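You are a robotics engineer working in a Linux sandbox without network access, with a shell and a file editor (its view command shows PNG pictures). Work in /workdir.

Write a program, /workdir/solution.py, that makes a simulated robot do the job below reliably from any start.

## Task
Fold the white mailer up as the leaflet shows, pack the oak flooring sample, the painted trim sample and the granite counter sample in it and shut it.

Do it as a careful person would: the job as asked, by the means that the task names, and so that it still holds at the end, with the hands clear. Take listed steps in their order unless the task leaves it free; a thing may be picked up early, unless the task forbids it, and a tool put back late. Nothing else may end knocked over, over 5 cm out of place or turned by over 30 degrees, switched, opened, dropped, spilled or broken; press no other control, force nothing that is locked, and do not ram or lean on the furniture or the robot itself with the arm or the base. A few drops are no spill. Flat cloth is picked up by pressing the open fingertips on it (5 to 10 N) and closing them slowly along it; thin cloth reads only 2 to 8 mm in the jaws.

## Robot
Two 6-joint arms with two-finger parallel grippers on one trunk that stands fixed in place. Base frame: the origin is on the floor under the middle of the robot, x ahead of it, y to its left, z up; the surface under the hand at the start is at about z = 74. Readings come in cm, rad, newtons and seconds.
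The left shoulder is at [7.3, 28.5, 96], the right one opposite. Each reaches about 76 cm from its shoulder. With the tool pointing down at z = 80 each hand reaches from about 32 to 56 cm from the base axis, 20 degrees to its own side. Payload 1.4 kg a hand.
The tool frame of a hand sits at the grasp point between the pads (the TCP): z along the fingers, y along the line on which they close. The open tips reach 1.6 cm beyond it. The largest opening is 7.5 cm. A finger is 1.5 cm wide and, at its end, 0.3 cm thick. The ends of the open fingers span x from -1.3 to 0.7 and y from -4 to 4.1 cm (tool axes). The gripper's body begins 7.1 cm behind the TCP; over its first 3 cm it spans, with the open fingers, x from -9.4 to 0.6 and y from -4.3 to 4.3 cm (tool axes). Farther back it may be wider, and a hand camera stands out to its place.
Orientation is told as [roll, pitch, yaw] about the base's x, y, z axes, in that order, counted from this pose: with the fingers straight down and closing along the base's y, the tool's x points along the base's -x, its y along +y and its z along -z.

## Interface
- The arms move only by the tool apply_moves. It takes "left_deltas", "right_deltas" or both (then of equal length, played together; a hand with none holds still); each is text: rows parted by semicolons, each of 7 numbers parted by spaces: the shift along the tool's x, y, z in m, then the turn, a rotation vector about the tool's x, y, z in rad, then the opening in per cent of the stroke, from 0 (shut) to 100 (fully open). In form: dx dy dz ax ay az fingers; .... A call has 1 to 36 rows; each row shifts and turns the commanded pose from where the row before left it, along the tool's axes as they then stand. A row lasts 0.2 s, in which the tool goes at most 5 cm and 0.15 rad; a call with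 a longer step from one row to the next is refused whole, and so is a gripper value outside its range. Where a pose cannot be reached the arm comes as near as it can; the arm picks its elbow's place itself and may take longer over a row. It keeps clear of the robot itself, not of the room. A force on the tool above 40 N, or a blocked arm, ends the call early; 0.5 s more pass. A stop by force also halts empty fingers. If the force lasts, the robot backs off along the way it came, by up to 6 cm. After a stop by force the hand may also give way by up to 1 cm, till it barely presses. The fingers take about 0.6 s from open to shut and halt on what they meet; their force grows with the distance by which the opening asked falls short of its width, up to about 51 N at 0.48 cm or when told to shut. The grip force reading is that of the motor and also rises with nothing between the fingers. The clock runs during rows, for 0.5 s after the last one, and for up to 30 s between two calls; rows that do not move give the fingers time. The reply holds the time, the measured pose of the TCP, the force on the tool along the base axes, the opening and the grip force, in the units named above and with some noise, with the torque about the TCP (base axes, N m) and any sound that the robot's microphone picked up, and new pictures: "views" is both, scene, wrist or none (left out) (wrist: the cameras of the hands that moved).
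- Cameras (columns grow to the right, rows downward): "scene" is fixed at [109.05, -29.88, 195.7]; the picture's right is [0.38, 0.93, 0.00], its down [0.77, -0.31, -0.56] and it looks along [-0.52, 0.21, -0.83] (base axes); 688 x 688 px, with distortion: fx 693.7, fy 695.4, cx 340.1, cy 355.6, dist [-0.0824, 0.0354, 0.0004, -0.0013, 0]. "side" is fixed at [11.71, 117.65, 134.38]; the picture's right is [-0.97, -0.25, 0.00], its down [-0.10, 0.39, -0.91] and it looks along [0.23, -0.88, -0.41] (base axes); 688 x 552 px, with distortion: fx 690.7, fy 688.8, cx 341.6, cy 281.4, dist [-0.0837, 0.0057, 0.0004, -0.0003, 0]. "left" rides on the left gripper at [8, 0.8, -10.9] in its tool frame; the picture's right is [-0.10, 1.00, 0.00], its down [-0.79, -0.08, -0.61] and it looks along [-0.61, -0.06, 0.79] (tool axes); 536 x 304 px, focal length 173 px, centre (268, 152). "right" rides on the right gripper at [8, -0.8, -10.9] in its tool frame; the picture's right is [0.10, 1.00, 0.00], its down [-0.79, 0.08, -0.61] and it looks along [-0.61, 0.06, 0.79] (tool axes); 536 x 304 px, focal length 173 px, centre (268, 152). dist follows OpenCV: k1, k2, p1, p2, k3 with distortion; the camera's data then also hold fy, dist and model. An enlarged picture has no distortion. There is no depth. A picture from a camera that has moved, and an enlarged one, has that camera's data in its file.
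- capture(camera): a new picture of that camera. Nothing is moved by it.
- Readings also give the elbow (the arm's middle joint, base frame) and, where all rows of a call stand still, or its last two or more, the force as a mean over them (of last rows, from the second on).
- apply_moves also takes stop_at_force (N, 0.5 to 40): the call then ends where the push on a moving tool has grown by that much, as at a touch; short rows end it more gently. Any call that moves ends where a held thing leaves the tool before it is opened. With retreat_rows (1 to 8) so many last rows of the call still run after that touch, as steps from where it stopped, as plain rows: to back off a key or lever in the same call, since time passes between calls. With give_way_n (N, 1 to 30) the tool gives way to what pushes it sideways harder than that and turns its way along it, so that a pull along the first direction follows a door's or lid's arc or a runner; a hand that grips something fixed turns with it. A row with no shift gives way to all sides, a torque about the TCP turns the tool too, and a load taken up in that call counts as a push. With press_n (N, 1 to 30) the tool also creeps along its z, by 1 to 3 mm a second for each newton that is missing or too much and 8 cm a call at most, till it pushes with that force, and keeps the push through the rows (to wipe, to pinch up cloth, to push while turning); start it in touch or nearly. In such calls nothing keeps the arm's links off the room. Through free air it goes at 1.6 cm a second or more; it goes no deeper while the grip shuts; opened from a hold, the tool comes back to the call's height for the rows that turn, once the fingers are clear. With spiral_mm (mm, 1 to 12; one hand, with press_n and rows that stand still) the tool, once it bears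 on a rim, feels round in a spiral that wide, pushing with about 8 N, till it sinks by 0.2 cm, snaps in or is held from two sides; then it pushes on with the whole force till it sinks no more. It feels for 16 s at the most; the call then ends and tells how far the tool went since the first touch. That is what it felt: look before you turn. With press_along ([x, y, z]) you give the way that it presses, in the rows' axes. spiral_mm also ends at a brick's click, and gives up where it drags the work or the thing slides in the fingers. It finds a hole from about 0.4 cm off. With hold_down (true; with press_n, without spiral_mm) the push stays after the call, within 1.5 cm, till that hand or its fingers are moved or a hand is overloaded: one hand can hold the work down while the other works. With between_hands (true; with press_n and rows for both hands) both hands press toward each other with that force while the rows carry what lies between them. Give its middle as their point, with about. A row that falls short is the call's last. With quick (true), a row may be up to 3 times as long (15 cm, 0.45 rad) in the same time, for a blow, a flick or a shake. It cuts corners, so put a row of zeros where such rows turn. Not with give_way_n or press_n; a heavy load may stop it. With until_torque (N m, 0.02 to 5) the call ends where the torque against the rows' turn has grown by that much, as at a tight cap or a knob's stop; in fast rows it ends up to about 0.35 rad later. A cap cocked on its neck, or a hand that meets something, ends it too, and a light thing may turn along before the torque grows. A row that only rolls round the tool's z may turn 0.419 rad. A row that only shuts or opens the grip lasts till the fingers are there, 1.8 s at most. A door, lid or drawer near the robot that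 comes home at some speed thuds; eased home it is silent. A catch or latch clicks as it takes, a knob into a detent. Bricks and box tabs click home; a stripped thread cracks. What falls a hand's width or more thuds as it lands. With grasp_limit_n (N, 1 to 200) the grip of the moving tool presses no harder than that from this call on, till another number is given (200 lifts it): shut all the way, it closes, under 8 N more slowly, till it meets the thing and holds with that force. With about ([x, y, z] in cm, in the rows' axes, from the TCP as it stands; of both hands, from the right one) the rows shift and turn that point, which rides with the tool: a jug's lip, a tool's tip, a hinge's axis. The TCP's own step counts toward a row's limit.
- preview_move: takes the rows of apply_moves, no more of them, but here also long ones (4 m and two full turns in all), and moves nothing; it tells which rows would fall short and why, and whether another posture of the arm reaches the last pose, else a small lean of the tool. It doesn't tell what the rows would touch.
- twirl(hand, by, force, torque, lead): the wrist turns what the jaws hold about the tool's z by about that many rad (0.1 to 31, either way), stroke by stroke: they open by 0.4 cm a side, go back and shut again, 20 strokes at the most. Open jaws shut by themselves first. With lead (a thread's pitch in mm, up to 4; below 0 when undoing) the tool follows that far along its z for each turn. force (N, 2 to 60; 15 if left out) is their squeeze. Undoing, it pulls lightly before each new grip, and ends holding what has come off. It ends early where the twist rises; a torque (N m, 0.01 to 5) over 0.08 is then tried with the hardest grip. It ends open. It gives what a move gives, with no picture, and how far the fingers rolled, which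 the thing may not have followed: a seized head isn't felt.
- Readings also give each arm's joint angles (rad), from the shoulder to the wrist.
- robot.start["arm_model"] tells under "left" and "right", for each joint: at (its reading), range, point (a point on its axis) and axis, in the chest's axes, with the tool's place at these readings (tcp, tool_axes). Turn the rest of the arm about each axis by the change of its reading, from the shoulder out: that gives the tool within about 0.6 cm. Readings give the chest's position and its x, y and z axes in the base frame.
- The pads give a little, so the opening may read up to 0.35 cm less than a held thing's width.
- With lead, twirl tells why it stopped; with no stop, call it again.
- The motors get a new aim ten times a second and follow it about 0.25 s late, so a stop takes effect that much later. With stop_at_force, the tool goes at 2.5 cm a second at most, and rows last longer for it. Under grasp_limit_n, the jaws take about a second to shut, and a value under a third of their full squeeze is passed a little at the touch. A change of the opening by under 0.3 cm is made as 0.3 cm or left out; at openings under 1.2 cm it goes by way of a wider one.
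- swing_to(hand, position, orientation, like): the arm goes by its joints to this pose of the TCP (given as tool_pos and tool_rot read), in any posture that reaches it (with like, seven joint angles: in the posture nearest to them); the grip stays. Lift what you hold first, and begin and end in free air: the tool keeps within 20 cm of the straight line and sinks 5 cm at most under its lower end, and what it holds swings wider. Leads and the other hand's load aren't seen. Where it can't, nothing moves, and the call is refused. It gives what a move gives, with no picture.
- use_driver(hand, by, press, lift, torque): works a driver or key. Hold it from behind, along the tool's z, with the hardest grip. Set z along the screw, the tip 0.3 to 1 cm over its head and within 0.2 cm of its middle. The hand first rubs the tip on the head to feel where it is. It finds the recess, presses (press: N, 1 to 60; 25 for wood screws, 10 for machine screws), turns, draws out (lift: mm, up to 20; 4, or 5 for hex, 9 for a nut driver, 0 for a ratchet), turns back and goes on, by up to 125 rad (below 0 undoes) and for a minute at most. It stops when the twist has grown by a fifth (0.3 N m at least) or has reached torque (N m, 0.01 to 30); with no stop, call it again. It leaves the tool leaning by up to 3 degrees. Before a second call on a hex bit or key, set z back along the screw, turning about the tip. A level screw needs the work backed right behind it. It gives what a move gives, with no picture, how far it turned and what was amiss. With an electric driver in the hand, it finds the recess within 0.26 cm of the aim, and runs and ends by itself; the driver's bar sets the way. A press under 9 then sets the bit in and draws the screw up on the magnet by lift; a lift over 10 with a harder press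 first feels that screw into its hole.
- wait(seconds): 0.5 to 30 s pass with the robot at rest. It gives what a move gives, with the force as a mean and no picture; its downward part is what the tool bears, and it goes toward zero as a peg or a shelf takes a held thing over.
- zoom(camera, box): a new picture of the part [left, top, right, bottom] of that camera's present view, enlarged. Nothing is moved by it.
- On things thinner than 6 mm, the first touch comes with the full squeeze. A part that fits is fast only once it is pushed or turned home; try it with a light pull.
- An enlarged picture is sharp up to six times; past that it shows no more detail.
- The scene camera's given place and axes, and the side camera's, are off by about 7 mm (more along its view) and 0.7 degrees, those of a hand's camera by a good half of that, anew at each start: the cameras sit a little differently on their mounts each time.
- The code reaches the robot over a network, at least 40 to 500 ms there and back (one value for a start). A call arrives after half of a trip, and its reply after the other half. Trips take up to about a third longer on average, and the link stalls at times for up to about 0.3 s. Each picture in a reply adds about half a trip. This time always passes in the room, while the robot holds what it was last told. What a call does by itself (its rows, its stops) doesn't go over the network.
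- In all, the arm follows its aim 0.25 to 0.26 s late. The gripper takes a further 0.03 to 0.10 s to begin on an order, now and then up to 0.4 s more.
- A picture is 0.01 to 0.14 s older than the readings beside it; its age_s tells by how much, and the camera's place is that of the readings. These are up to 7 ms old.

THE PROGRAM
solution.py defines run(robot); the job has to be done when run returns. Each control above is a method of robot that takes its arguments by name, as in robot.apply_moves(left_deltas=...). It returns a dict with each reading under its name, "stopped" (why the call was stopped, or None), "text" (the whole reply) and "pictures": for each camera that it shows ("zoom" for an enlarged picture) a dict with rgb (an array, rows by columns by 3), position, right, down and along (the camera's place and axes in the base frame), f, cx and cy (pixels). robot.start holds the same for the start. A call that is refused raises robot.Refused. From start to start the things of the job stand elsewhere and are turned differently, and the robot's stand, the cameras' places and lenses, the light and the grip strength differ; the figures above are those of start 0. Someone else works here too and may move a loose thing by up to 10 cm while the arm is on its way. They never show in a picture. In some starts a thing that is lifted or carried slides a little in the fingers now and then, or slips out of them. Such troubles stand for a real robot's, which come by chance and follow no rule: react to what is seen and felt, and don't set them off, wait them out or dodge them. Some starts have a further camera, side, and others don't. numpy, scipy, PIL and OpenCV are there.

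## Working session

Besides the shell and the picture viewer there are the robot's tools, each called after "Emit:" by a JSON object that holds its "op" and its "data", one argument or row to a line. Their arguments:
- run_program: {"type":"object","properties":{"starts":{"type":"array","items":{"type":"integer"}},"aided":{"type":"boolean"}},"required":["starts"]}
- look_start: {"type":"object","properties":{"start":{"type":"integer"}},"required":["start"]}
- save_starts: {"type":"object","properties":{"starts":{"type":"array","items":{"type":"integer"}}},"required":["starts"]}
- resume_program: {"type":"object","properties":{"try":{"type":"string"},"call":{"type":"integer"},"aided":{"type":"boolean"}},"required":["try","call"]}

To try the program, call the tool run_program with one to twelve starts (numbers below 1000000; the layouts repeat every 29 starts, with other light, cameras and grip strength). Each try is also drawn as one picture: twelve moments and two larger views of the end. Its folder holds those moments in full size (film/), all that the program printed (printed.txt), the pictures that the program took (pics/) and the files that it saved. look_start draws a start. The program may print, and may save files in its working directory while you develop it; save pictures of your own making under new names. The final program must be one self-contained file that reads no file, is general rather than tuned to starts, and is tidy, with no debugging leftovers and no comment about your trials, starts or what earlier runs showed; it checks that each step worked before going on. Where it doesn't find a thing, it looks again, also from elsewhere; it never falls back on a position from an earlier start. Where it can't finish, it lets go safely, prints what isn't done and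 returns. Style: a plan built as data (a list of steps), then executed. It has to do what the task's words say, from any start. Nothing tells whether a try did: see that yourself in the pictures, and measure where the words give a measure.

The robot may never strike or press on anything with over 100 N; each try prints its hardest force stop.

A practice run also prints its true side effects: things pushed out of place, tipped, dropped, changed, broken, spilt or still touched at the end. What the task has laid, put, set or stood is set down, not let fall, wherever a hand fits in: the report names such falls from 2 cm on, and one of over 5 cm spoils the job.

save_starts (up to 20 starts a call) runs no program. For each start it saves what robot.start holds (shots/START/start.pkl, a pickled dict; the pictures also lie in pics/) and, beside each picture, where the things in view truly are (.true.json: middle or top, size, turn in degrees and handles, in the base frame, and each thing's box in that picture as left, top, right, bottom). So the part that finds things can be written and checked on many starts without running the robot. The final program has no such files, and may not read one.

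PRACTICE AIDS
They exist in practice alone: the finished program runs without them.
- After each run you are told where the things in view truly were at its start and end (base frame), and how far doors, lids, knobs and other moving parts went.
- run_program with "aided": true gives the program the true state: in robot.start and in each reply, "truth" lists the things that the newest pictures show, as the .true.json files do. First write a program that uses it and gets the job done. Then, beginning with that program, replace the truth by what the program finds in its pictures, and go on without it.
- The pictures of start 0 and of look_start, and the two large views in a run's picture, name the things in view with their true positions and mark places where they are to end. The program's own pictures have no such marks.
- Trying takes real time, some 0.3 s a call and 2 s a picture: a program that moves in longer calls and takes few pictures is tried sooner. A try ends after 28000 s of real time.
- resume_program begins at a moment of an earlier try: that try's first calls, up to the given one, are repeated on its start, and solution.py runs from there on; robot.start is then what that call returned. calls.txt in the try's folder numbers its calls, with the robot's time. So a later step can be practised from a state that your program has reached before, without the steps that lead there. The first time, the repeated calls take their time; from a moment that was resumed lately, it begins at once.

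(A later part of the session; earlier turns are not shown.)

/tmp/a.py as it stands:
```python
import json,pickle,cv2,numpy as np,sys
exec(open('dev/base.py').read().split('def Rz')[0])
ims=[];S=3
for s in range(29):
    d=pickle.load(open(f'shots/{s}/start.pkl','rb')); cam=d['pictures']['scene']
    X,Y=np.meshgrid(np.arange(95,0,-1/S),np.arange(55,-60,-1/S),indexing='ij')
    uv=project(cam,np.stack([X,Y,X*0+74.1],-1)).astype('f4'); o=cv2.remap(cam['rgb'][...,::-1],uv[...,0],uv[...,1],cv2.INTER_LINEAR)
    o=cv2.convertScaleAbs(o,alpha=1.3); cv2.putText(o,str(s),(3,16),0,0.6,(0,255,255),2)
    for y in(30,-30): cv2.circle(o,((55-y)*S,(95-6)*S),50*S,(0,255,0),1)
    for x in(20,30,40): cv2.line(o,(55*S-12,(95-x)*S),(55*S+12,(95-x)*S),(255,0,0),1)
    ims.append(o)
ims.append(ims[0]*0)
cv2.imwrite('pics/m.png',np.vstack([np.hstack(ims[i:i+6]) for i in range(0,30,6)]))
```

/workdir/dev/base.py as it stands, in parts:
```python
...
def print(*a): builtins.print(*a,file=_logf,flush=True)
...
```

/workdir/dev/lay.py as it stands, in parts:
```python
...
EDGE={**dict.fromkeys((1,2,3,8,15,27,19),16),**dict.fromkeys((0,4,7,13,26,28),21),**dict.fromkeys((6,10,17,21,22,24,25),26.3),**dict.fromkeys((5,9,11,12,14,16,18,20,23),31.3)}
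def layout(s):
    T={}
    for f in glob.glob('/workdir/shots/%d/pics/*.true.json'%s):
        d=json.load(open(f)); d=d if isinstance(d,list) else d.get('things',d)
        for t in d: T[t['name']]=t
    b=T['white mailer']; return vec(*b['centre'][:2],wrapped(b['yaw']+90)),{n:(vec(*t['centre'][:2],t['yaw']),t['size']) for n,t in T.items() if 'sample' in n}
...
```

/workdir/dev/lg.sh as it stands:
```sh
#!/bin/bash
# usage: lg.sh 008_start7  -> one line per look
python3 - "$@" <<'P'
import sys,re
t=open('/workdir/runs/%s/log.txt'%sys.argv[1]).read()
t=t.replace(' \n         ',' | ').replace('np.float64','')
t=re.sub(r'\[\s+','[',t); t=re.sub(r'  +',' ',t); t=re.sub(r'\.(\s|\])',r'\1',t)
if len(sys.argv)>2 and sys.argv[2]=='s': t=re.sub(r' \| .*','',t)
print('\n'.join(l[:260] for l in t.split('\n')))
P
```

```bash
cd /workdir/dev; cat > /tmp/l.py <<'E'
from lay import *
np.set_printoptions(suppress=True,precision=1,linewidth=200)
for s in range(29):
    p,S=layout(s); print(s,EDGE[s],p,*['%s %s r%.0f'%(n[:3],q,np.hypot(q[0]-6,abs(q[1])-30)) for n,(q,_) in sorted(S.items())])
E
PYTHONPATH=. python3 /tmp/l.py; cat c.py vlib.py; cat sim.py | head -60 | cut -c1-260
```

```text
from vlib import *
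from a import truth,undist
ims=[]
for s in range(31):
    st=pickle.load(open('/workdir/shots/%d/start.pkl'%s,'rb')); st['pictures']['zoom']=undist(st['pictures']['scene']); T=truth(s); b=T['white mailer']; true=vec(*b['centre'][:2],wrapped(b['yaw']+90))
    rig=Rig(Fake(st)); E=Eyes(rig); E.state[PLACE]=38,0,0; t=time.time()
    try: E.survey()
    except Trouble as e: print(s,e,E.last.share); continue
    out='%d %.1fs q%.2f %s'%(s,time.time()-t,E.last.share,(E.place-true).round(1))
    for n in SAMPLES:
        p=E.find(n,E.tables,vec(40,0),100); d=None if p is None else p-[*T[n]['centre'][:2],T[n]['yaw']]
        out+=' | %.2f %s'%(E.score,None if p is None else '%.1f %.1f %.0f'%(*d[:2],wrapped(d[2],180)))
        if p is not None: E.samples[n]=p
    print(out); im=cv2.cvtColor(np.uint8(E.free_table()*200),cv2.COLOR_GRAY2BGR); im[footprint([placed(p.outline,E.place) for p in PANELS.values()]+[placed(sample_outline(n),p) for n,p in E.samples.items()])]=(0,160,0); im=im[::-1,::-1].copy(); cv2.putText(im,str(s),(3,18),0,.6,(0,0,255),2); ims.append(im)
sheet(ims[:30],6)
import sys,os,time,glob,pickle,json; sys.path.insert(0,'/workdir/dev')
def log(*a): print(*a)
exec(''.join(open('/workdir/dev/src/'+f).read() for f in('10_model.py','20_arm.py','25_view.py','30_eyes.py')))
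np.set_printoptions(suppress=True,precision=2,linewidth=200)
def looks(run):
    """(index, last reply, pictures, true place, true angles) at each look"""
    rec=pickle.load(open('/workdir/runs/%s/rec.pkl'%run,'rb')); A={n:0. for n in CREASES}; out=[]; last=None; P={}
    st='/workdir/runs/%s/states.pkl'%run
    if not rec[0][3] and os.path.exists(st): S=pickle.load(open(st,'rb')); A.update(S[min(S)][2])
    Zs=sorted(glob.glob('/workdir/runs/%s/pics/*_zoom.json'%run)); nz=sum(n=='zoom' for n,*_ in rec); Zs=Zs[len(Zs)-nz:]
    for i,(n,kw,r,pics) in enumerate(rec):
        if 't' in r: last=r; P={}
        for t in r.get('truth') or []:
            m=t['name']
            if m=='white mailer': tilt=t.get('tilt') or 0; place=vec(*t['centre'][:2],wrapped(t['yaw']+90))
            elif 'now' in t and m.startswith('white mailer'): A[m[13:].replace('lid wing','wing').replace('tuck flap','tuck')]=t['now']
        for c,p in pics.items(): P[c]={**p,'rgb':cv2.imdecode(p['rgb'],1)}
        if n=='zoom':
            f=Zs.pop(0); P['zoom']={k:np.array(v) if isinstance(v,list) else v for k,v in json.load(open(f)).items()}; P['zoom']['rgb']=cv2.imread(f[:-4]+'png')[...,::-1].copy()
            if 'left' in P and 'right' in P: out.append((i,last,P,place,dict(A)))
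            P={}
    return rec[0],out
def draw(views,state,tag=''):
    ims=[]
    for v in views:
        im=v.rgb[...,::-1].copy(); im[v.clear<.5]=im[v.clear<.5]*.7+[60,0,0]; k=536/im.shape[1]; im=cv2.resize(im,None,fx=k,fy=k,interpolation=cv2.INTER_AREA)
        s=v.sight(state,np.ones(len(MARK_PANEL),bool)); e=v.edges(s,1).max(1)
        for p,w in zip(s.pixels,e): cv2.circle(im,tuple(np.int32(np.round(p*k*4))),4,(0,200,0) if w>.2 else (0,0,255),-1,16,2)
        o=max(0,(im.shape[0]-304)//2); im=im[o:o+304]; im=cv2.copyMakeBorder(im,0,304-im.shape[0],0,0,0); ims.append(im)
    cv2.putText(ims[0],tag,(3,16),0,.6,(0,255,255),2); return ims
def sheet(ims,cols=3,out='/workdir/pics/m.png'):
    while len(ims)%cols: ims.append(ims[0]*0)
    cv2.imwrite(out,np.vstack([np.hstack(ims[i:i+cols]) for i in range(0,len(ims),cols)]))

class Fake:
    """replays recorded pictures"""
    def __init__(s,start): s.start=start; s.P=start['pictures']
    def capture(s,camera): return {'pictures':{camera:s.P[camera]}}
    def zoom(s,camera,box): return {'pictures':{'zoom':s.P['zoom']}}
"""My own rough stand-in for the robot and the blank, for planning motions."""
import sys,os; sys.path.insert(0,os.path.dirname(__file__))
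import numpy as np, mujoco, cv2, pickle
from scipy.spatial.transform import Rotation as Rot
from scipy.spatial import ConvexHull
from blank import PANELS,CARD
from kin import Kin
R0=np.diag([-1.,1,-1]); rv=lambda v:Rot.from_rotvec(v).as_matrix(); logr=lambda R:Rot.from_matrix(R).as_rotvec()
KP=np.array([70,69,63,15.7,12.8,11.2]); KD=np.array([5,5,5,1.2,1.1,.9]); FR=np.array([.3,.7,.65,.14,.12,.07])
HANDS=('left','right'); SIDE={'left':1,'right':-1}
S=lambda v:' '.join('%.6f'%(x/100) for x in np.ravel(v))
def boxv(x0,x1,y0,y1,z0,z1): return np.array([(x,y,z) for x in(x0,x1) for y in(y0,y1) for z in(z0,z1)],float)
def cyl(a,b,r,n=10):
    a,b=np.array(a,float),np.array(b,float); d=(b-a)/np.linalg.norm(b-a); u=np.cross(d,[.3,.5,.81]); u/=np.linalg.norm(u); v=np.cross(d,u)
    return np.array([p+r*(u*np.cos(t)+v*np.sin(t)) for p in(a,b) for t in np.arange(n)*2*np.pi/n])
SAMPLES={'oak flooring sample':((10,5.4,1.6),.06,(120,62,38)),'painted trim sample':((9,5.4,1.6),.045,(110,140,105)),'granite counter sample':((7.6,5,1.6),.164,(110,100,95))}
GRIPS=('bearL','bearR','innerR')
class World:
    def __init__(s,box,samples,edge=26.,mu_card=.4,mu_pad=1.,mu_fin=1.,mu_table=.35):
        s.meshes={}; s.col={}; 
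        def G(name,v,col,attr=''):
            s.meshes[name]=np.array(v,float); s.col[name]=col; return '<geom name="%s" type="mesh" mesh="%s" %s/>'%(name,name,attr)
        def arm(h):
            k=h[0]; bit,oth=(2,4) if k=='l' else (4,2); A='contype="%d" conaffinity="1" friction="%.2f .003 .0001" priority="2" mass="%%g"'%(bit,mu_fin); D=(45,45,48)
            J=lambda i,ax:'<joint name="%s%d" axis="%s" armature="%g" damping="%g" frictionloss="%g" solreffriction="0.005 1" solimpfriction="0.99 0.999 0.001"/>'%(k,i,ax,.03 if i<3 else .004,KD[i],FR[i])
            fing=''
            for sg,f in((1,'p'),(-1,'n')):
                M=lambda v:np.array(v,float)*[1,sg,1]; th=lambda z:.3+(1.6-z)*.29
                sec=lambda z,x0,y0=.06:[(x0,y0,z),(.55,y0,z),(x0,th(z)*.6,z),(.55,th(z),z)]
                fing+='<body name="%s%s" gravcomp="1"><joint name="%s%s" type="slide" axis="0 %d 0" range="0 .0375" armature="1.5" damping="120" solreflimit=".004 1"/>'%(k,f,k,f,sg)
                fing+=G(k+f+'pad',M([(x,y,z) for y in(0,.1) for x,z in((-.6,1.6),(.55,1.6),(.55,-3),(-2.4,-3),(-2.4,-.3))]),D,(A%.005).replace('%.2f .003'%mu_fin,'%.2f .003'%mu_pad)+' condim="4"')
                fing+=G(k+f+'blade',M(sec(1.6,-.6)+sec(-2.4,-4.8)+sec(-4.4,-6.8)),D,A%.03)
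                fing+=G(k+f+'web',M([(x,y,z) for y in(.06,1.3) for x,z in((-4.8,-2.4),(-9.4,-4.4),(-4.8,-4.4))]),D,A%.01)
                fing+=G(k+f+'base',M(boxv(-9.4,.6,.06,2.1,-5.6,-4.4)),D,A%.03)+'</body>'
            hand=G(k+'rail',boxv(-9.4,.6,-4.3,4.3,-7.8,-5.65),D,A%.2)+G(k+'barrel',cyl((-4.43,0,-7.8),(-4.43,0,-13.5),2.9),D,A%.25)+G(k+'motor',boxv(-9.4,-7.3,-1.4,1.4,-11,-7.8),D,A%.03)
            hand+=G(k+'mast',boxv(-1.6,8.4,-.45+.4*SIDE[h],.45+.4*SIDE[h],-12.6,-11.7),D,A%.01)+G(k+'cam',boxv(-1,1,-1,1,-1,1)@rv([0,.66,0])+[8.65,.85*SIDE[h],-11.75],D,A%.02)
            e=Kin.L2*np.array([-np.sin(Kin.BEND),0,np.cos(Kin.BEND)])
            return ('<body name="%sb0" pos="%s" gravcomp="1">'%(k,S([6,30*SIDE[h],96]))+J(0,'0 0 1')+G(k+'sh',cyl((2,-3,0),(2,3,0),3.4),D,A%.5)+
              '<body pos="%s" gravcomp="1">'%S([2,0,0])+J(1,'0 1 0')+G(k+'up',cyl((0,0,0),(0,0,Kin.L1),3),(200,200,205),A%1)+
              '<body pos="%s" gravcomp="1">'%S([0,0,Kin.L1])+J(2,'0 1 0')+G(k+'fore',cyl((-6,0,2),e,2.7),(200,200,205),A%.8)+G(k+'elb',cyl((0,-3.5,0),(0,3.5,0),3.4),D,A%.2)+
              '<body pos="%s" gravcomp="1">'%S(e)+J(3,'0 1 0')+G(k+'w1',cyl((0,-3.3,0),(0,3.3,0),3),D,A%.3)+G(k+'w2',cyl((2.9,0,Kin.L3),(7,0,Kin.L3),3),D,A%.1)+G(k+'w3',boxv(2,5,-2,2,0,Kin.L3),D,A%.1)+
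              '<body pos="%s" gravcomp="1">'%S([0,0,Kin.L3])+J(4,'1 0 0')+G(k+'w4',cyl((0,0,-2.5),(0,0,3.1),2.9),D,A%.3)+
              '<body name="%stool" pos="%s" gravcomp="1">'%(k,S(Kin.TOOL))+J(5,'0 0 1').replace('<joint','<joint pos="%s"'%S(-Kin.TOOL))+hand+fing+'</body>'*6)
        s.len={}
        def panel(n,o0):
            par,o,ax,poly=PANELS[n]; o=np.array([*o,0.]); p=np.array(poly,float)
            x='<body name="%s" pos="%s">'%(n,S(o-o0))
            if par is None: x='<body name="floor" pos="%s" euler="0 0 %g"><joint type="free" name="floor" armature=".002"/>'%(S([box[0],box[1],74+CARD/2]),np.radians(box[2]))
            else:
                a=np.array(ax,float); on=p[np.abs((p-o[:2])@[-a[1],a[0]])<1e-3]@a; s.len[n]=on.max()-on.min()
                x+='<joint name="%s" axis="%g %g 0" range="-2 %g" armature="%g" damping="%g" stiffness="1" solreflimit=".004 1" solimplimit=".99 .999 .001"/>'%(n,*ax,2.65 if n=='front' else 3.002,2e-5*s.len[n],6e-4*s.len[n])
            if 'ear' in n: p[:,0]=np.sign(p[:,0])*np.maximum(np.abs(p[:,0]),np.where(np.abs(p[:,1])>9.1,5.75,5.75)+.25)
            x+=G(n,[(a-o[0],b-o[1],z) for a,b in p for z in(-CARD/2,CARD/2)],(215,200,180),'density="160" contype="1" conaffinity="7" friction="%g .001 .0001"'%mu_card)
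            return x+''.join(panel(c,o) for c in PANELS if PANELS[c][0]==n)+'</body>'
        body=arm('left')+arm('right')+panel('floor',np.zeros(3))
        for n,(x,y,yaw,*z) in samples.items():
            d,m,c=SAMPLES[n]; k=n.split()[0]; body+='<body name="%s" pos="%s" euler="0 0 %g"><freejoint name="%s"/>'%(k,S([x,y,74.8+sum(z)]),np.radians(yaw),k)+G(k,boxv(-1,1,-1,1,-1,1)*d/2,c,'mass="%g" contype="1" conaffinity="7" friction=".45 .002 .0001"'%m)+
        st='<geom name="table" type="box" pos="%s" size="%s" contype="1" conaffinity="7" priority="1" friction="%g .001 .0001"/>'%(S([edge+45,-5,72]),S([45,62,2]),mu_table); s.meshes['table']=boxv(-45,45,-62,62,-2,2); s.col['table']=(205,145,80)
        st+=G('beam',boxv(-5,13,-38,38,85,91.5),(30,30,33),'contype="1" conaffinity="1"')+G('leaflet',[(edge+47+dx+t,y,z) for dx,z in((0,74),(9,100)) for t in(0,.5) for y in(0,45)],(220,215,205),'contype="1" conaffinity="7"')
        ex=''.join('<exclude body1="%s" body2="%s"/>'%(a+k,b+k) for k in'LR' for a,b in(('outer','inner'),))+''.join('<exclude body1="floor" body2="inner%s"/>'%k for k in 'LR')Traceback (most recent call last):
  File "/tmp/l.py", line 1, in <module>
    from lay import *
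  File "/workdir/dev/lay.py", line 2, in <module>
    import json,glob,sys,numpy as np,cv2
ModuleNotFoundError: No module named 'cv2'
```

View /workdir/start0/pics/000_scene.png

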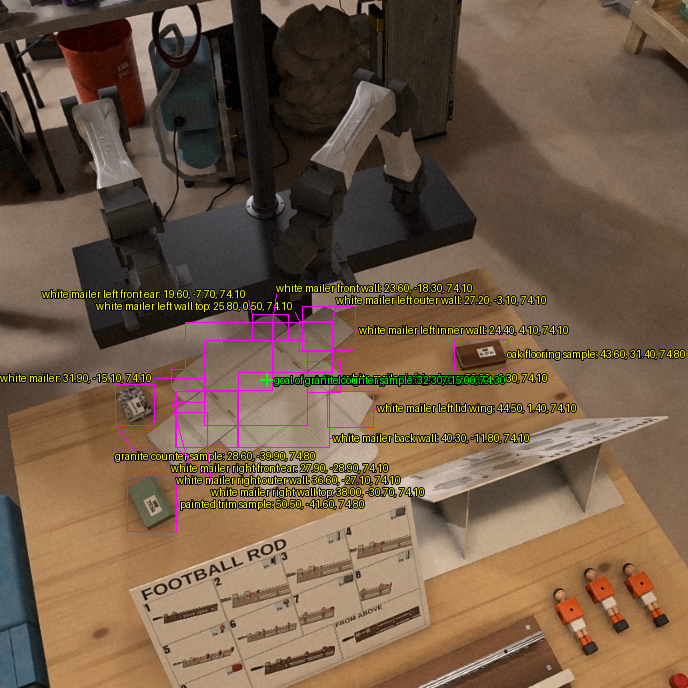

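```bash
cd /workdir/dev; sed -i '1i import sys; sys.path.insert(0,"/workdir/dev")' /tmp/l.py; python3 /tmp/l.py; sed -n '60,200p' sim.py | cut -c1-330
```

```text
0 21 [ 31.9 -15.1  21. ] gra [ 28.6 -39.9  11. ] r25 oak [43.6 31.4 80. ] r38 pai [ 50.5 -41.6  10. ] r46
1 16 [27.4 -9.  24. ] gra [ 32.2 -36.4  12. ] r27 oak [  46.3   24.  -123. ] r41 pai [ 50.2 -25.7 -15. ] r44
2 16 [28.7 -6.6  4. ] gra [  46.9  -44.  -121. ] r43 oak [  36.5   26.  -110. ] r31 pai [ 53.7 -32.1 125. ] r48
3 16 [29.7  3.5 -2. ] gra [ 48.5 -20.7 174. ] r44 oak [  41.1   31.3 -123. ] r35 pai [ 37.7 -40.  -87. ] r33
4 21 [31.4 -7.4 -7. ] gra [ 27.5 -42.5 122. ] r25 oak [  32.7   26.5 -154. ] r27 pai [  50.1  -46.2 -136. ] r47
5 31.3 [ 41.1  -4.9 -19. ] gra [ 40.5 -33.6  28. ] r35 oak [ 59.5  29.6 101. ] r54 pai [ 56.8 -31.6  44. ] r51
6 26.3 [ 46.6  -1.5 -35. ] gra [  33.   -34.3 -163. ] r27 oak [ 53.6  33.5 -72. ] r48 pai [ 53.8 -38.3  93. ] r49
7 21 [36.2 -7.3 -5. ] gra [ 33.1 -37.6 133. ] r28 oak [  52.5   18.7 -169. ] r48 pai [  49.7  -33.7 -134. ] r44
8 16 [ 27.7   2.4 -28. ] gra [ 26.7 -29.1  31. ] r21 oak [ 26.4  42.6 142. ] r24 pai [ 42.1 -40.4 -79. ] r38
9 31.3 [42.3 -3.1  8. ] gra [ 66.3 -35.2 -69. ] r61 oak [ 51.6  42.6 155. ] r47 pai [ 63.4 -22.9 -78. ] r58
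10 26.3 [ 38.4 -13.7   2. ] gra [ 47.5 -46.1   2. ] r45 oak [ 52.5  15.6 -79. ] r49 pai [ 54.6 -34.8 -42. ] r49
11 31.3 [ 42.4  -3.4 -11. ] gra [ 46.4 -35.6 -72. ] r41 oak [ 57.6  37.  -24. ] r52 pai [ 72.6 -24.2 117. ] r67
12 31.3 [43.  -4.9 18. ] gra [ 55.3 -44.1 -49. ] r51 oak [  50.7   34.4 -176. ] r45 pai [ 67.7 -20.8 141. ] r62
13 21 [ 39.1  -1.  -37. ] gra [ 30.4 -37.1  25. ] r25 oak [ 34.  29. 166.] r28 pai [ 47.8 -38.5 176. ] r43
14 31.3 [ 41.3  10.7 -11. ] gra [ 44.6 -21.1  40. ] r40 oak [ 39.4  47.  150. ] r37 pai [ 64.  -12.5  -4. ] r61
15 16 [ 27.5 -10.3 -26. ] gra [ 26.5 -33.5 166. ] r21 oak [33.6 34.5 88. ] r28 pai [ 46.  -38.3 -61. ] r41
16 31.3 [ 44.5   0.8 -13. ] gra [ 68.4 -23.4 175. ] r63 oak [  55.9   37.4 -149. ] r50 pai [ 55.5 -35.  136. ] r50
17 26.3 [42.9 -3.2  2. ] gra [ 56.5 -27.8  -4. ] r51 oak [ 37.   31.7 -17. ] r31 pai [ 42.6 -41.2 -92. ] r38
18 31.3 [ 44.2 -13.9  -6. ] gra [  48.   -50.6 -129. ] r47 oak [ 46.8  24.6 150. ] r41 pai [ 60.8 -42.1 -74. ] r56
19 16 [ 36.2 -24.5 -47. ] gra [  8.7 -46.8 -77. ] r17 oak [  70.8  -20.5 -148. ] r65 pai [ 38.5 -55.9 -26. ] r42
20 31.3 [46.   8.7 11. ] gra [ 50.2 -25.3  18. ] r44 oak [  53.7   46.9 -120. ] r51 pai [  68.8  -13.9 -134. ] r65
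21 26.3 [42.6 -1.4 -4. ] gra [ 52.  -38.4  33. ] r47 oak [ 46.6  39.7 104. ] r42 pai [ 31.9 -20.6  79. ] r28
22 26.3 [ 42.2   9.3 -19. ] gra [ 40.  -25.9  -8. ] r34 oak [45.5 39.2 -1. ] r41 pai [  53.   -21.1 -130. ] r48
23 31.3 [ 42.8  -4.4 -17. ] gra [ 55.2 -40.2 133. ] r50 oak [ 56.8  27.3 -64. ] r51 pai [ 67.8 -27.9 -32. ] r62
24 26.3 [41.   3.7 -1. ] gra [ 37.4 -31.6 -91. ] r31 oak [  59.3   35.6 -178. ] r54 pai [ 62.5 -27.6  48. ] r57
25 26.3 [39.4  3.9 -9. ] gra [ 55.7 -18.2 105. ] r51 oak [ 41.2  39.4 143. ] r36 pai [ 52.7 -32.2   8. ] r47
26 21 [ 38.7   8.5 -15. ] gra [ 49.1 -20.1 134. ] r44 oak [  39.5   41.3 -145. ] r35 pai [ 46.5 -34.6 -25. ] r41
27 16 [33.1  4.4 10. ] gra [ 52.5 -16.5  -8. ] r48 oak [  48.4   39.4 -161. ] r43 pai [ 50.5 -36.   41. ] r45
28 21 [ 34.7  -6.1 -25. ] gra [ 55.3 -31.8  76. ] r49 oak [ 43.5  27.8 -19. ] r38 pai [  48.1  -52.7 -165. ] r48
        ex=''.join('<exclude body1="%s" body2="%s"/>'%(a+k,b+k) for k in'LR' for a,b in(('outer','inner'),))+''.join('<exclude body1="floor" body2="inner%s"/>'%k for k in 'LR')
        xml='<mujoco><compiler angle="radian"/><option timestep=".002" integrator="implicitfast" cone="elliptic" impratio="20"><flag multiccd="enable"/></option><default><geom solref=".005 1" solimp=".99 .999 .0003"/></default><asset>'+''.join('<mesh name="%s" vertex="%s"/>'%(n,S(v)) for n,v in s.meshes.items() if n!='table')+'<
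        s.m=m=mujoco.MjModel.from_xml_string(xml); s.d=mujoco.MjData(m); s.faces={}
        for n,v in s.meshes.items():
            h=ConvexHull(v); F={}
            for e,t in zip(h.equations,h.simplices): F.setdefault(tuple(np.round(e,3)),set()).update(t)
            out=[]
            for e,idx in F.items():
                p=v[list(idx)]; c=p.mean(0); u=(p[0]-c); w=np.cross(e[:3],u); out.append((np.array(e[:3]),p[np.argsort(np.arctan2((p-c)@w,(p-c)@u))]))
            s.faces[n]=out
    def pose(s,n):
        g=s.m.geom(n)
        if n=='table': return s.d.geom_xpos[g.id]*100,np.eye(3)
        b=g.bodyid[0]; return s.d.xpos[b]*100,s.d.xmat[b].reshape(3,3)
    def draw(s,pos,C,f,W,H,cx=None,cy=None,lines=True):
        cx=W/2 if cx is None else cx; cy=H/2 if cy is None else cy
        im=np.zeros((H,W,3),'u1'); im[:]=(120,100,85); zb=np.zeros((H,W),'f4'); L=np.array([.35,.25,.9])
        for n,F in s.faces.items():
            p,R=s.pose(n); A=C.T@R; t=C.T@(p-pos)
            for nr,v in F:
                q=v@A.T+t; nc=A@nr; d=nc@q[0]
                if d>=-1e-4 or q[:,2].max()<1.5: continue
                if q[:,2].min()<1.5:
                    o=[]
                    for a,b in zip(q,np.roll(q,-1,0)):
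                        if a[2]>=1.5: o.append(a)
                        if (a[2]-1.5)*(b[2]-1.5)<0: o.append(a+(b-a)*(1.5-a[2])/(b[2]-a[2]))
                    q=np.array(o)
                u=q[:,:2]/q[:,2:]*f+[cx,cy]; x0,y0=np.maximum(np.floor(u.min(0)),0).astype(int); x1,y1=np.minimum(np.ceil(u.max(0))+1,[W,H]).astype(int)
                if x1<=x0 or y1<=y0: continue
                mk=np.zeros((y1-y0,x1-x0),'u1'); pts=np.round((u-[x0,y0])*16).astype('i4'); cv2.fillConvexPoly(mk,pts,1,8,4)
                if lines: cv2.polylines(mk,[pts],True,2,1,8,4)
                iz=(nc[0]*(np.arange(x0,x1)-cx)[None]/f+nc[1]*(np.arange(y0,y1)-cy)[:,None]/f+nc[2])/d; iz=np.minimum(iz,1/q[:,2].min())
                k=(mk>0)&(iz>zb[y0:y1,x0:x1]); zb[y0:y1,x0:x1][k]=iz[k]; c=np.array(s.col[n],float)
                if n in PANELS and abs(nr[2])<.5: c=np.array([95.,65,40])
                if lines and c[0]<50: c=c*2.2 if n[0]=='l' else c*[2.6,2,2]
                c=c*(.62+.38*((R@nr)@L))
                im[y0:y1,x0:x1][k]=c; im[y0:y1,x0:x1][k&(mk==2)]=c*.55
        return im
class Refused(Exception): pass
class Robot:
    Refused=Refused
    def __init__(s,box=(38,0,0),samples=None,edge=26.,seed=0,err=0.,crease=.75,pics=False,**kw):
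        if samples is None: samples={'oak flooring sample':(48,36,30),'painted trim sample':(52,-35,100),'granite counter sample':(38,-38,10)}
        s.w=World(box,samples,edge,**kw); s.m,s.d=m,d=s.w.m,s.w.d; i=m.joint('floor').dofadr[0]; m.dof_armature[i:i+3]=.15; m.dof_armature[i+3:i+6]=.001; mujoco.mj_setConst(m,d); s.rng=rng=np.random.default_rng(seed); s.K={h:Kin(SIDE[h]) for h in HANDS}; s.names=list(samples); s.pics=pics
        s.qi={h:np.array([m.joint(h[0]+str(i)).qposadr[0] for i in range(6)]) for h in HANDS}; s.vi={h:np.array([m.joint(h[0]+str(i)).dofadr[0] for i in range(6)]) for h in HANDS}
        s.fq={h:[m.joint(h[0]+f).qposadr[0] for f in'pn'] for h in HANDS}; s.fv={h:[m.joint(h[0]+f).dofadr[0] for f in'pn'] for h in HANDS}
        s.off={h:err*rng.normal(size=6)*np.radians([.3,.3,.4,.8,.6,.8]) for h in HANDS}; s.mount={h:(err*rng.normal(size=3)*.2,err*rng.normal(size=3)*.004) for h in HANDS}
        s.cmd={'left':(np.array([27,0.,95]),R0),'right':(np.array([27,-28.,99]),R0)}; s.aim={h:s.K[h].ik(*s.cmd[h])[0] for h in HANDS}; s.servo={h:s.aim[h].copy() for h in HANDS}
        s.g={h:7.5 for h in HANDS}; s.gs=dict(s.g); s.lim={h:35. for h in HANDS}
        for h in HANDS: d.qpos[s.qi[h]]=s.aim[h]+s.off[h]; d.qpos[s.fq[h]]=.0375
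        s.cn=list(s.w.len); s.cj=np.array([m.joint(n).id for n in s.cn]); s.cq=m.jnt_qposadr[s.cj]; s.cl=np.array([s.w.len[n] for n in s.cn]); n=len(s.cn)
        s.org=np.zeros(n); s.sg=np.ones(n); s.set=np.zeros(n); s.emax=np.zeros(n); s.Mc=crease; s.locked=set(); s.sounds=[]; s.film=[]; s.every=0; s.hits={}; s.near={}; s.calls=0
        s.own={h:[m.geom(g).id for g in s.w.meshes if g[0]==h[0] and m.geom(g).contype[0] in(2,4) and g[1:] not in('sh','up','elb','ppad','npad')] for h in HANDS}
        mujoco.mj_forward(m,d); s.tick(10); s.start=s.reply('both')
    STATE='cmd aim servo g gs lim org sg set emax locked'.split()
    def save(s): return pickle.dumps(({k:getattr(s,k) for k in s.STATE},s.d.qpos.copy(),s.d.time))
    def load(s,b):
        a,q,t=pickle.loads(b); s.__dict__.update(a); s.d.qpos[:]=q; s.d.time=t; mujoco.mj_forward(s.m,s.d); s.tick(2)
    def angles(s): return dict(zip(s.cn,np.degrees(s.d.qpos[s.cq])))
    def tick(s,n=1):
        m,d=s.m,s.d
        for _ in range(n):
            th=np.degrees(d.qpos[s.cq]); rest=s.org+s.sg*s.set; fl=s.sg*(th-rest)<-8; s.org[fl]=rest[fl]; s.sg[fl]*=-1; s.set[fl]=0
            e=s.sg*(th-s.org); s.set=np.where(e>8,np.maximum(s.set,np.minimum(.5*e-1,e-8)),s.set); s.set+=np.where((e>8)&(s.set<.6*e),(.6*e-s.set)*.02/4,0); s.emax=np.maximum(s.emax,np.abs(th))
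            k=s.Mc*s.cl/np.maximum(10,.5*s.emax)*57.3/100; rest=s.org+s.sg*s.set; A=dict(zip(s.cn,th))
            for c in'LR':
                if c not in s.locked and A['outer'+c]>82 and A['top'+c]+A['inner'+c]+A['outer'+c]>265 and A['top'+c]>75: s.locked.add(c); s.sounds.append('click, click')
                if c in s.locked:
                    for n in('outer','top','inner'): i=s.cn.index(n+c); k[i]=4; rest[i]=90
            m.jnt_stiffness[s.cj]=k; m.qpos_spring[s.cq]=np.radians(rest)
            for h in HANDS: s.servo[h]+=(s.aim[h]-s.servo[h])*.14; s.gs[h]+=np.clip(s.g[h]-s.gs[h],-.25,.25)
            for h in HANDS:
                w=d.qpos[s.fq[h]].sum()*100
                for n in GRIPS:
                    e=m.equality(h[0]+n).id
                    if s.gs[h]>.4: d.eq_active[e]=0
                    elif not d.eq_active[e] and .2<w<.4 and s.gs[h]<.01 and s.lim[h]>20:
                        T=s.touching()
                        if T.get((h[0]+'ppad',n),0)>10 and T.get((h[0]+'npad',n),0)>10:
                            a,b=m.body(h[0]+'tool').id,m.body(n).id; Ra,Rb=d.xmat[a].reshape(3,3),d.xmat[b].reshape(3,3)
                            m.eq_data[e,:3]=Rb.T@(d.xpos[a]-d.xpos[b]); m.eq_data[e,3:6]=0; m.eq_data[e,6:10]=np.roll(Rot.from_matrix(Ra.T@Rb).as_quat(),1); d.eq_active[e]=1
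            welded={h:any(d.eq_active[m.equality(h[0]+n).id] for n in GRIPS) for h in HANDS}
            for _ in range(5):
                for h in HANDS:
                    d.qfrc_applied[s.vi[h]]=KP*(s.servo[h]+s.off[h]-d.qpos[s.qi[h]]); w=d.qpos[s.fq[h]].sum()*100
                    d.qfrc_applied[s.fv[h]]=np.clip(106*(s.gs[h]-w-(.5 if s.gs[h]<.01 else 0)),-(3 if welded[h] else s.lim[h]),51)
                mujoco.mj_step(m,d,2)
            if s.every and int(d.time/s.every)!=int((d.time-.02)/s.every): s.snap()
    def snap(s,tag=''): s.film.append((s.d.time,tag,s.d.qpos.copy()))
    def touching(s):
        out={}; f=np.zeros(6)
        for i,c in enumerate(s.d.contact):
            a,b=(s.m.geom(g).name for g in c.geom); ra,rb=(s.m.geom_contype[g]>1 for g in c.geom)
            if ra or rb or 'leaflet' in(a,b) or 'beam' in(a,b):
                mujoco.mj_contactForce(s.m,s.d,i,f); k=(a,b) if ra else (b,a); out[k]=out.get(k,0)+f[0]
        return out
    def gap(s,moving=HANDS):
        '''smallest gaps: hand-hand, hand-elbow, hand-beam; a moving arm at its commanded pose, the other as it stands'''
        best={'hh':(6,'',''),'el':(16,'',''),'beam':(6,'','')}; B=s.m.geom('beam').id; X=s.d.geom_xpos; rb=s.m.geom_rbound; q0=s.d.qpos.copy()
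        for h in (*moving,None):
            s.d.qpos[:]=q0
            if h: s.d.qpos[s.qi[h]]=s.aim[h]
            mujoco.mj_kinematics(s.m,s.d)
            P=[('hh',a,b) for a in s.own['left'] for b in s.own['right']]+[('beam',a,B) for k in HANDS for a in s.own[k]]+[('el',a,s.m.geom(o+n).id) for k,o in zip(HANDS,'rl') for a in s.own[k] for n in('up','elb') if s.m.geom(a).name[1:]!='fore']
            for lo,k,a,b in sorted((((X[a][0]-rb[a])*100-13 if b==B else (np.linalg.norm(X[a]-X[b])-rb[a]-rb[b])*100),k,a,b) for k,a,b in P):
                if lo<best[k][0]:
                    x=s.dist(s.m.geom(a).name,s.m.geom(b).name)
                    if x<best[k][0]: best[k]=(float(round(x,1)),s.m.geom(a).name,s.m.geom(b).name)
        return best
    def dist(s,a,b):
        from scipy.optimize import nnls
        A,B=(s.w.meshes[n]@s.w.pose(n)[1].T+s.w.pose(n)[0] for n in(a,b)); c=A.mean(0); M=np.vstack([np.hstack([(A-c).T,(c-B).T]),1e3*np.r_[np.ones(len(A)),np.zeros(len(B))],1e3*np.r_[np.zeros(len(A)),np.ones(len(B))]])
        return nnls(M,np.array([0,0,0,1e3,1e3]))[1]
    def read(s,h): q=s.d.qpos[s.qi[h]]-s.off[h]; return q,*s.K[h].fk(q)
    def force(s,h):
        q,p,R=s.read(h); J=s.K[h].jac(q,p); J[:3]/=100; t=KP*(s.servo[h]-q)-KD*s.d.qvel[s.vi[h]]; return -np.linalg.solve(J@J.T+1e-4*np.eye(6),J@t)
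    def truth(s):
        p,R=s.w.pose('floor'); T=[{'name':'white mailer','centre':list(p),'yaw':np.degrees(np.arctan2(R[1,0],R[0,0]))-90,'tilt':np.degrees(np.arccos(min(1,R[2,2])))}]
        N={'fear':'front ear','bear':'back ear','outer':'outer wall','top':'wall top','inner':'inner wall','wing':'lid wing','front':'front wall','back':'back wall','lid':'lid','tuck':'tuck flap'}
        for n,a in s.angles().items(): T.append({'name':'white mailer '+(N[n] if n in N else {'L':'left ','R':'right '}[n[-1]]+N[n[:-1]]),'now':a})
        for n in s.names: p,R=s.w.pose(n.split()[0]); T.append({'name':n,'centre':list(p),'yaw':np.degrees(np.arctan2(R[1,0],R[0,0])),'size':SAMPLES[n][0]})
        return T
    def camera(s,name):
        if name in HANDS:
            k=SIDE[name]; c=np.array([8,.8*k,-10.9]); C=np.array([[-.1*k,1,0],[-.79,-.08*k,-.61],[-.61,-.06*k,.79]]).T; C=Rot.from_matrix(C).as_matrix()
            _,p,R=s.read(name); pt,Rt=s.w.pose(name[0]+'rail'); dp,dr=s.mount[name]; nom=(p+R@c,R@C); tr=(pt+Rt@(c+dp),Rt@rv(dr)@C); f,W,H=173,536,304
        else:
            pos=np.array([20,95,140.]); al=np.array([40,0,74])-pos; al/=np.linalg.norm(al); r=np.cross(al,[0,0,1]); r/=np.linalg.norm(r); nom=tr=(pos,np.c_[r,np.cross(al,r),al]); f,W,H=690,688,552
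        return nom,tr,f,W,H
    def picture(s,name,box=None):
        nom,tr,f,W,H=s.camera(name); cx,cy=W/2,H/2
        if box is not None: k=min(W/(box[2]-box[0]),H/(box[3]-box[1])); f*=k; cx=(cx-box[0])*k; cy=(cy-box[1])*k; W,H=int((box[2]-box[0])*k),int((box[3]-box[1])*k)
        rgb=cv2.resize(s.w.draw(*tr,2*f,2*W,2*H,2*cx+.5,2*cy+.5,False),(W,H),interpolation=cv2.INTER_AREA) if s.pics else np.zeros((H,W,3),'u1')
        return dict(rgb=rgb,position=nom[0],right=nom[1][:,0],down=nom[1][:,1],along=nom[1][:,2],f=f,cx=cx,cy=cy)
    def reply(s,views=None,stopped=None,**ex):
        s.calls+=1; r={'t':round(s.d.time,1),'stopped':stopped,'heard':', '.join(s.sounds),'text':' '.join(s.sounds)+''.join('\n%s: %s short by 0.3 cm'%x for x in ex.items()),'pictures':{},'truth':s.truth(),**ex}; s.sounds=[]
        for h in HANDS:
            q,p,R=s.read(h); F=s.force(h); k=-SIDE[h]; w=s.d.qpos[s.fq[h]].sum()*100
            r.update({h+'_tool_pos':list(np.round(p,2)),h+'_tool_rot':list(Rot.from_matrix(R@R0).as_euler('xyz')),h+'_force':[round(float(x),1) for x in F[:3]],h+'_wrist_torque':list(F[3:]),h+'_gripper_width':round(float(w),2),h+'_gripper_force':float(abs(s.d.qfrc_applied[s.fv[h][0]])),h+'_joint angles':[k*q[0],q[1],0,q[2],q[3],
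        for c in{'both':('scene','side','left','right'),'scene':('scene','side'),'wrist':HANDS}.get(views,()): r['pictures'][c]=s.picture(c)
```

```bash
cd /workdir; df -h . | tail -1; du -sh runs; ls runs | tail -22 | tr '\n' ' '; for r in 030_start25 032_start25; do dev/lg.sh $r s | grep -v "^ *call\|force " | cut -c1-130 | grep -v "level\|squeeze\| ease\| open"; done; cat dev/w.py
```

```text
/dev/vda        252G  4.2G   78G   6% /
2.4G	runs
022_start2 022_start24 022_start25 022_start9 023_start2 023_start24 023_start25 023_start9 024_start25 025_start25 026_start25 027_start25 028_start25 029_start25 030_start25 031_start25 032_start25 033_start25 034_start25 035_start25 036_start25 037_start25 == fold_front_wall [1] call 0
0 front over t106 [39.3 2.4 -4 ] tilt 0 fw=136 lfe=-3 lbe=90 lwt=11 liw=40 rfe=-3 rbe=90 rwt=9 riw=37
1 front over t116 [39.3 2.4 -4 ] tilt 0 fw=159 lfe=-70 rfe=-70
2 front folded t120 [39.3 2.4 -4 ] tilt 0 fw=93 lfe=-37 rfe=-37
== hold_front_wall [1] call 17
3 wall held t123 [39.3 2.4 -4 ] tilt 0 fw=90
== fold_front_ear [-1] call 21
4 front ear t135 [39.4 2.5 -3 ] tilt 0 rfe=90
== hold_front_wall [-1] call 26
5 wall held t141 [39.4 2.4 -3 ] tilt 0
== release_front_wall [1] call 31
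6 released t144 [39.4 2.4 -4 ] tilt 0
== fold_front_ear [1] call 35
7 front ear t152 [39.6 2.3 -5 ] tilt 0 lfe=92
== raise_back_wall [] call 40
8 over ear t157 [39.6 2.3 -5 ] tilt 0
9 back half t162 [39.5 2.4 -5 ] tilt 0 bw=47
10 released t165 [39.5 2.4 -4 ] tilt 0 rfe=83 row=-2
11 over ear t170 [39.5 2.4 -4 ] tilt 1
12 both t173 [39.4 2.3 -5 ] tilt 0
13 carried t174 [37.7 1.6 0 ] tilt 0 row=-0
14 left off t179 [37.7 1.6 0 ] tilt 0
15 back held t182 [37.6 1.6 -1 ] tilt 2 bw=90 row=2
== raise_side [1] call 69
16 outer half t192 [37.4 1.3 0 ] tilt 1 low=22
17 outer up t196 [37.5 1.3 0 ] tilt 1 low=82 lwt=16 liw=52
== roll_side [1] call 78
18 inner down t199 [37.5 1.2 -1 ] tilt 0 low=90 lwt=27 liw=93
19 clamped t203 [37.5 1.2 -1 ] tilt 0 lwt=44 liw=126 row=-0
== seat_side [1] call 87
 seat 1.7 10 grip 1.6 False
20 pushed t204 [37.4 1.2 -1 ] tilt 0 lwt=47 liw=124
 seat 1.7 16 grip 0.2 False
21 pushed t206 [37.4 1.2 -1 ] tilt 0 lfe=90 lwt=50 liw=121
 seat 1.3 16 grip 0.6 False
22 pushed t207 [37.4 1.2 -1 ] tilt 0 lwt=57 liw=119
 seat 1.3 23 grip 0.0 False
23 pushed t209 [37.4 1.2 -1 ] tilt 0 lwt=70 liw=107
 seat 2.2 23 grip 0.0 False
24 pushed t211 [37.4 1.2 -1 ] tilt 0
 seat 1.05 23 grip 10.8 False
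25 pushed t212 [37.4 1.2 -1 ] tilt 0 lfe=92 lbe=92
 seat 0.5 20 grip 24.2 False
26 pushed t214 [37.4 1.2 -1 ] tilt 0 liw=110
left not locked

== roll_side [1] call 0
0 inner down t199 [37.5 1.2 -1 ] tilt 0 fw=90 bw=91 lfe=91 lbe=90 low=90 lwt=27 liw=93 rfe=83 rbe=89 rwt=9 riw=37
== seat_side [1] call 5
17 home t238 [37.6 0.9 -2 ] tilt 0 lwt=88
18 clamped t240 [37.6 0.9 -2 ] tilt 0 liw=92
== release_back_ear [] call 44
19 ear let go t242 [37.6 0.9 -2 ] tilt 0
== raise_side [-1] call 46
20 outer half t254 [37.8 1 -1 ] tilt 1 rfe=87 row=23 rwt=11 riw=44
21 outer up t258 [37.8 1 -1 ] tilt 1 lwt=90 rfe=89 row=80 rwt=16 riw=60
== roll_side [-1] call 55
22 inner down t260 [37.9 1 0 ] tilt 1 row=90 rwt=25 riw=106
== seat_side [-1] call 59
31 home t282 [37.9 1.1 0 ] tilt 0
32 clamped t284 [37.9 1.1 0 ] tilt 0
== carry [(1, -1), array([38., 0., 0])] call 82
33 carried t286 [37.7 0.3 0 ] tilt 0
== release_side [1] call 84
34 side let go t288 [37.8 0.3 0 ] tilt 1
== release_side [-1] call 89
35 side let go t291 [38 -0.1 0 ] tilt 0
== pack ['oak flooring sample', 0] call 94
 oak flooring sample 1 [41.2 39.4 53 ] 25 0.225
36 gripped t299 [38 -0.1 0 ] tilt 0
37 over box t304 [38 -0.1 0 ] tilt 0
38 set down t307 [37.8 0 0 ] tilt 0 fw=89 bw=88
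39 packed t312 [37.5 0.5 -1 ] tilt 0
== pack ['painted trim sample', 1] call 110
 painted trim sample -1 [52.7 -32.2 -82 ] 25 0.225
40 gripped t319 [37.5 0.5 -1 ] tilt 0
41 over box t325 [37.5 0.5 -1 ] tilt 0
42 set down t327 [37.5 0.5 -1 ] tilt 0
43 packed t332 [37.4 0.5 -1 ] tilt 0
== pack ['granite counter sample', 2] call 126
 granite counter sample -1 [55.7 -18.2 195 ] 25 0.12329131125869211
44 gripped t343 [37.4 0.5 -1 ] tilt 0
45 over box t352 [37.4 0.5 -1 ] tilt 0
46 set down t355 [37.4 0.5 -1 ] tilt 1 lid=-4
47 packed t359 [37.6 0.3 0 ] tilt 0
== fold_tuck [] call 143
48 lid held t368 [37.2 0.5 -2 ] tilt 0 lid=-2
49 tuck over t374 [36.2 0.3 4 ] tilt 0 bw=90 tuck=7 rw=7
50 tuck folded t378 [35.3 0.8 2 ] tilt 0 tuck=1 rw=4
== fold_wing [1] call 154
51 wing swept t381 [35.3 0.7 3 ] tilt 0 lw=122
52 wing pinched t383 [35.2 0.7 3 ] tilt 0 lw=139 rw=5
== release_lid [] call 158
53 lid let go t387 [34.9 0.3 7 ] tilt 0 lw=172
== fold_wing [-1] call 163
54 wing swept t392 [34.6 0.3 7 ] tilt 0 rw=124
55 wing pinched t393 [34.6 0.3 7 ] tilt 0 rw=138
== release_wings [] call 167
56 wings let go t398 [34.2 0.4 5 ] tilt 0 lw=103 rw=92
== shut_lid [] call 173
57 by lid t402 [34.2 0.4 5 ] tilt 0
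58 lid 47 t407 [34.2 0.4 5 ] tilt 0 lid=60
59 lid 63 t409 [34.2 0.4 5 ] tilt 0 lid=76
60 lid down t413 [32.8 0.3 13 ] tilt 0 lid=88
61 lid let go t415 [32.8 0.3 13 ] tilt 0 lid=60
62 end t419 [32.8 0.3 13 ] tilt 0

"""sequential tracking with wrong priors: w.py RUN sigma_xy sigma_h"""
from vlib import *
def edge(a,s): R,t=panel_frames(np.zeros(3),a); i=PARTS.index(sided(s,'inner wall')); return R[i]@vec(0,s*23.8,.15)+t[i]
run=sys.argv[1]; sx,sh=map(float,sys.argv[2:4]); first,L=looks(run); f0=first if first[3] else looks('023_start25')[0]
st={**f0[2],'pictures':{c:{**p,'rgb':cv2.imdecode(p['rgb'],1)} for c,p in f0[3].items()}}
R=Fake(st); rig=Rig(R); E=Eyes(rig); E.scene=st['pictures'].get('side',E.scene); rng=np.random.default_rng(int(os.environ.get('SEED',0))); prev=L[0][4] if not first[3] else {c:0 for c in CREASES}
E.state[ANGLES]=[prev[c] for c in CREASES]; bad=0; ims=[]; Q=[]; T=0; off=np.zeros(3)
for i,r,P,place,A in L:
    if np.linalg.norm(P['zoom']['position']-E.scene['position'])>.1: continue
    rig.take(r); R.P=P; E.state[PLACE]=place+off+rng.normal(size=3)*[sx,sx,sh]*(len(Q)>0); ex=[]
    for c in CREASES:
        if 'inner' in c:
            t=c.replace('inner wall','wall top')
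            if abs(A[c]+A[t]-prev[c]-prev[t])>8: e=rng.normal()*8; E.expect(t,A[t]+e,8); E.expect(c,A[c]+e,22); ex.append(c)
        elif 'top' not in c and abs(A[c]-prev[c])>5: E.expect(c,A[c]+rng.normal()*15,22); ex.append(c)
    prev=A; t0=time.time()
    try: E.look(); ok=''
    except Trouble: ok='LOST'
    T+=time.time()-t0; d=E.place-place; da={c:E.angle(c)-A[c] for c in CREASES if 'top' not in c and 'inner' not in c}; da.update({NAME[s]+' rise':8*np.linalg.norm(edge(E.state[ANGLES],s)-edge([A[c] for c in CREASES],s)) for s in SIDES}); Q.append(E.last.share)
    w=' '.join('%s%+.0f'%(''.join(x[0] for x in c.split()),v) for c,v in da.items() if abs(v)>8)
    if ok or w or np.abs((d-off)*[1,1,.4]).max()>.9 and len(Q)>1: print(' ',i,ok,'q%.2f'%E.last.share,d.round(1),w,len(ex)); ims+=draw(E.views,E.state,str(i))
    elif len(Q)<3: off=d
    if ok or w: E.state[ANGLES]=[A[c] for c in CREASES]
print(run,len(Q),'q min %.2f med %.2f'%(min(Q),np.median(Q)),'%.2fs'%(T/len(Q)),off)
if ims: sheet(ims[:18])
```

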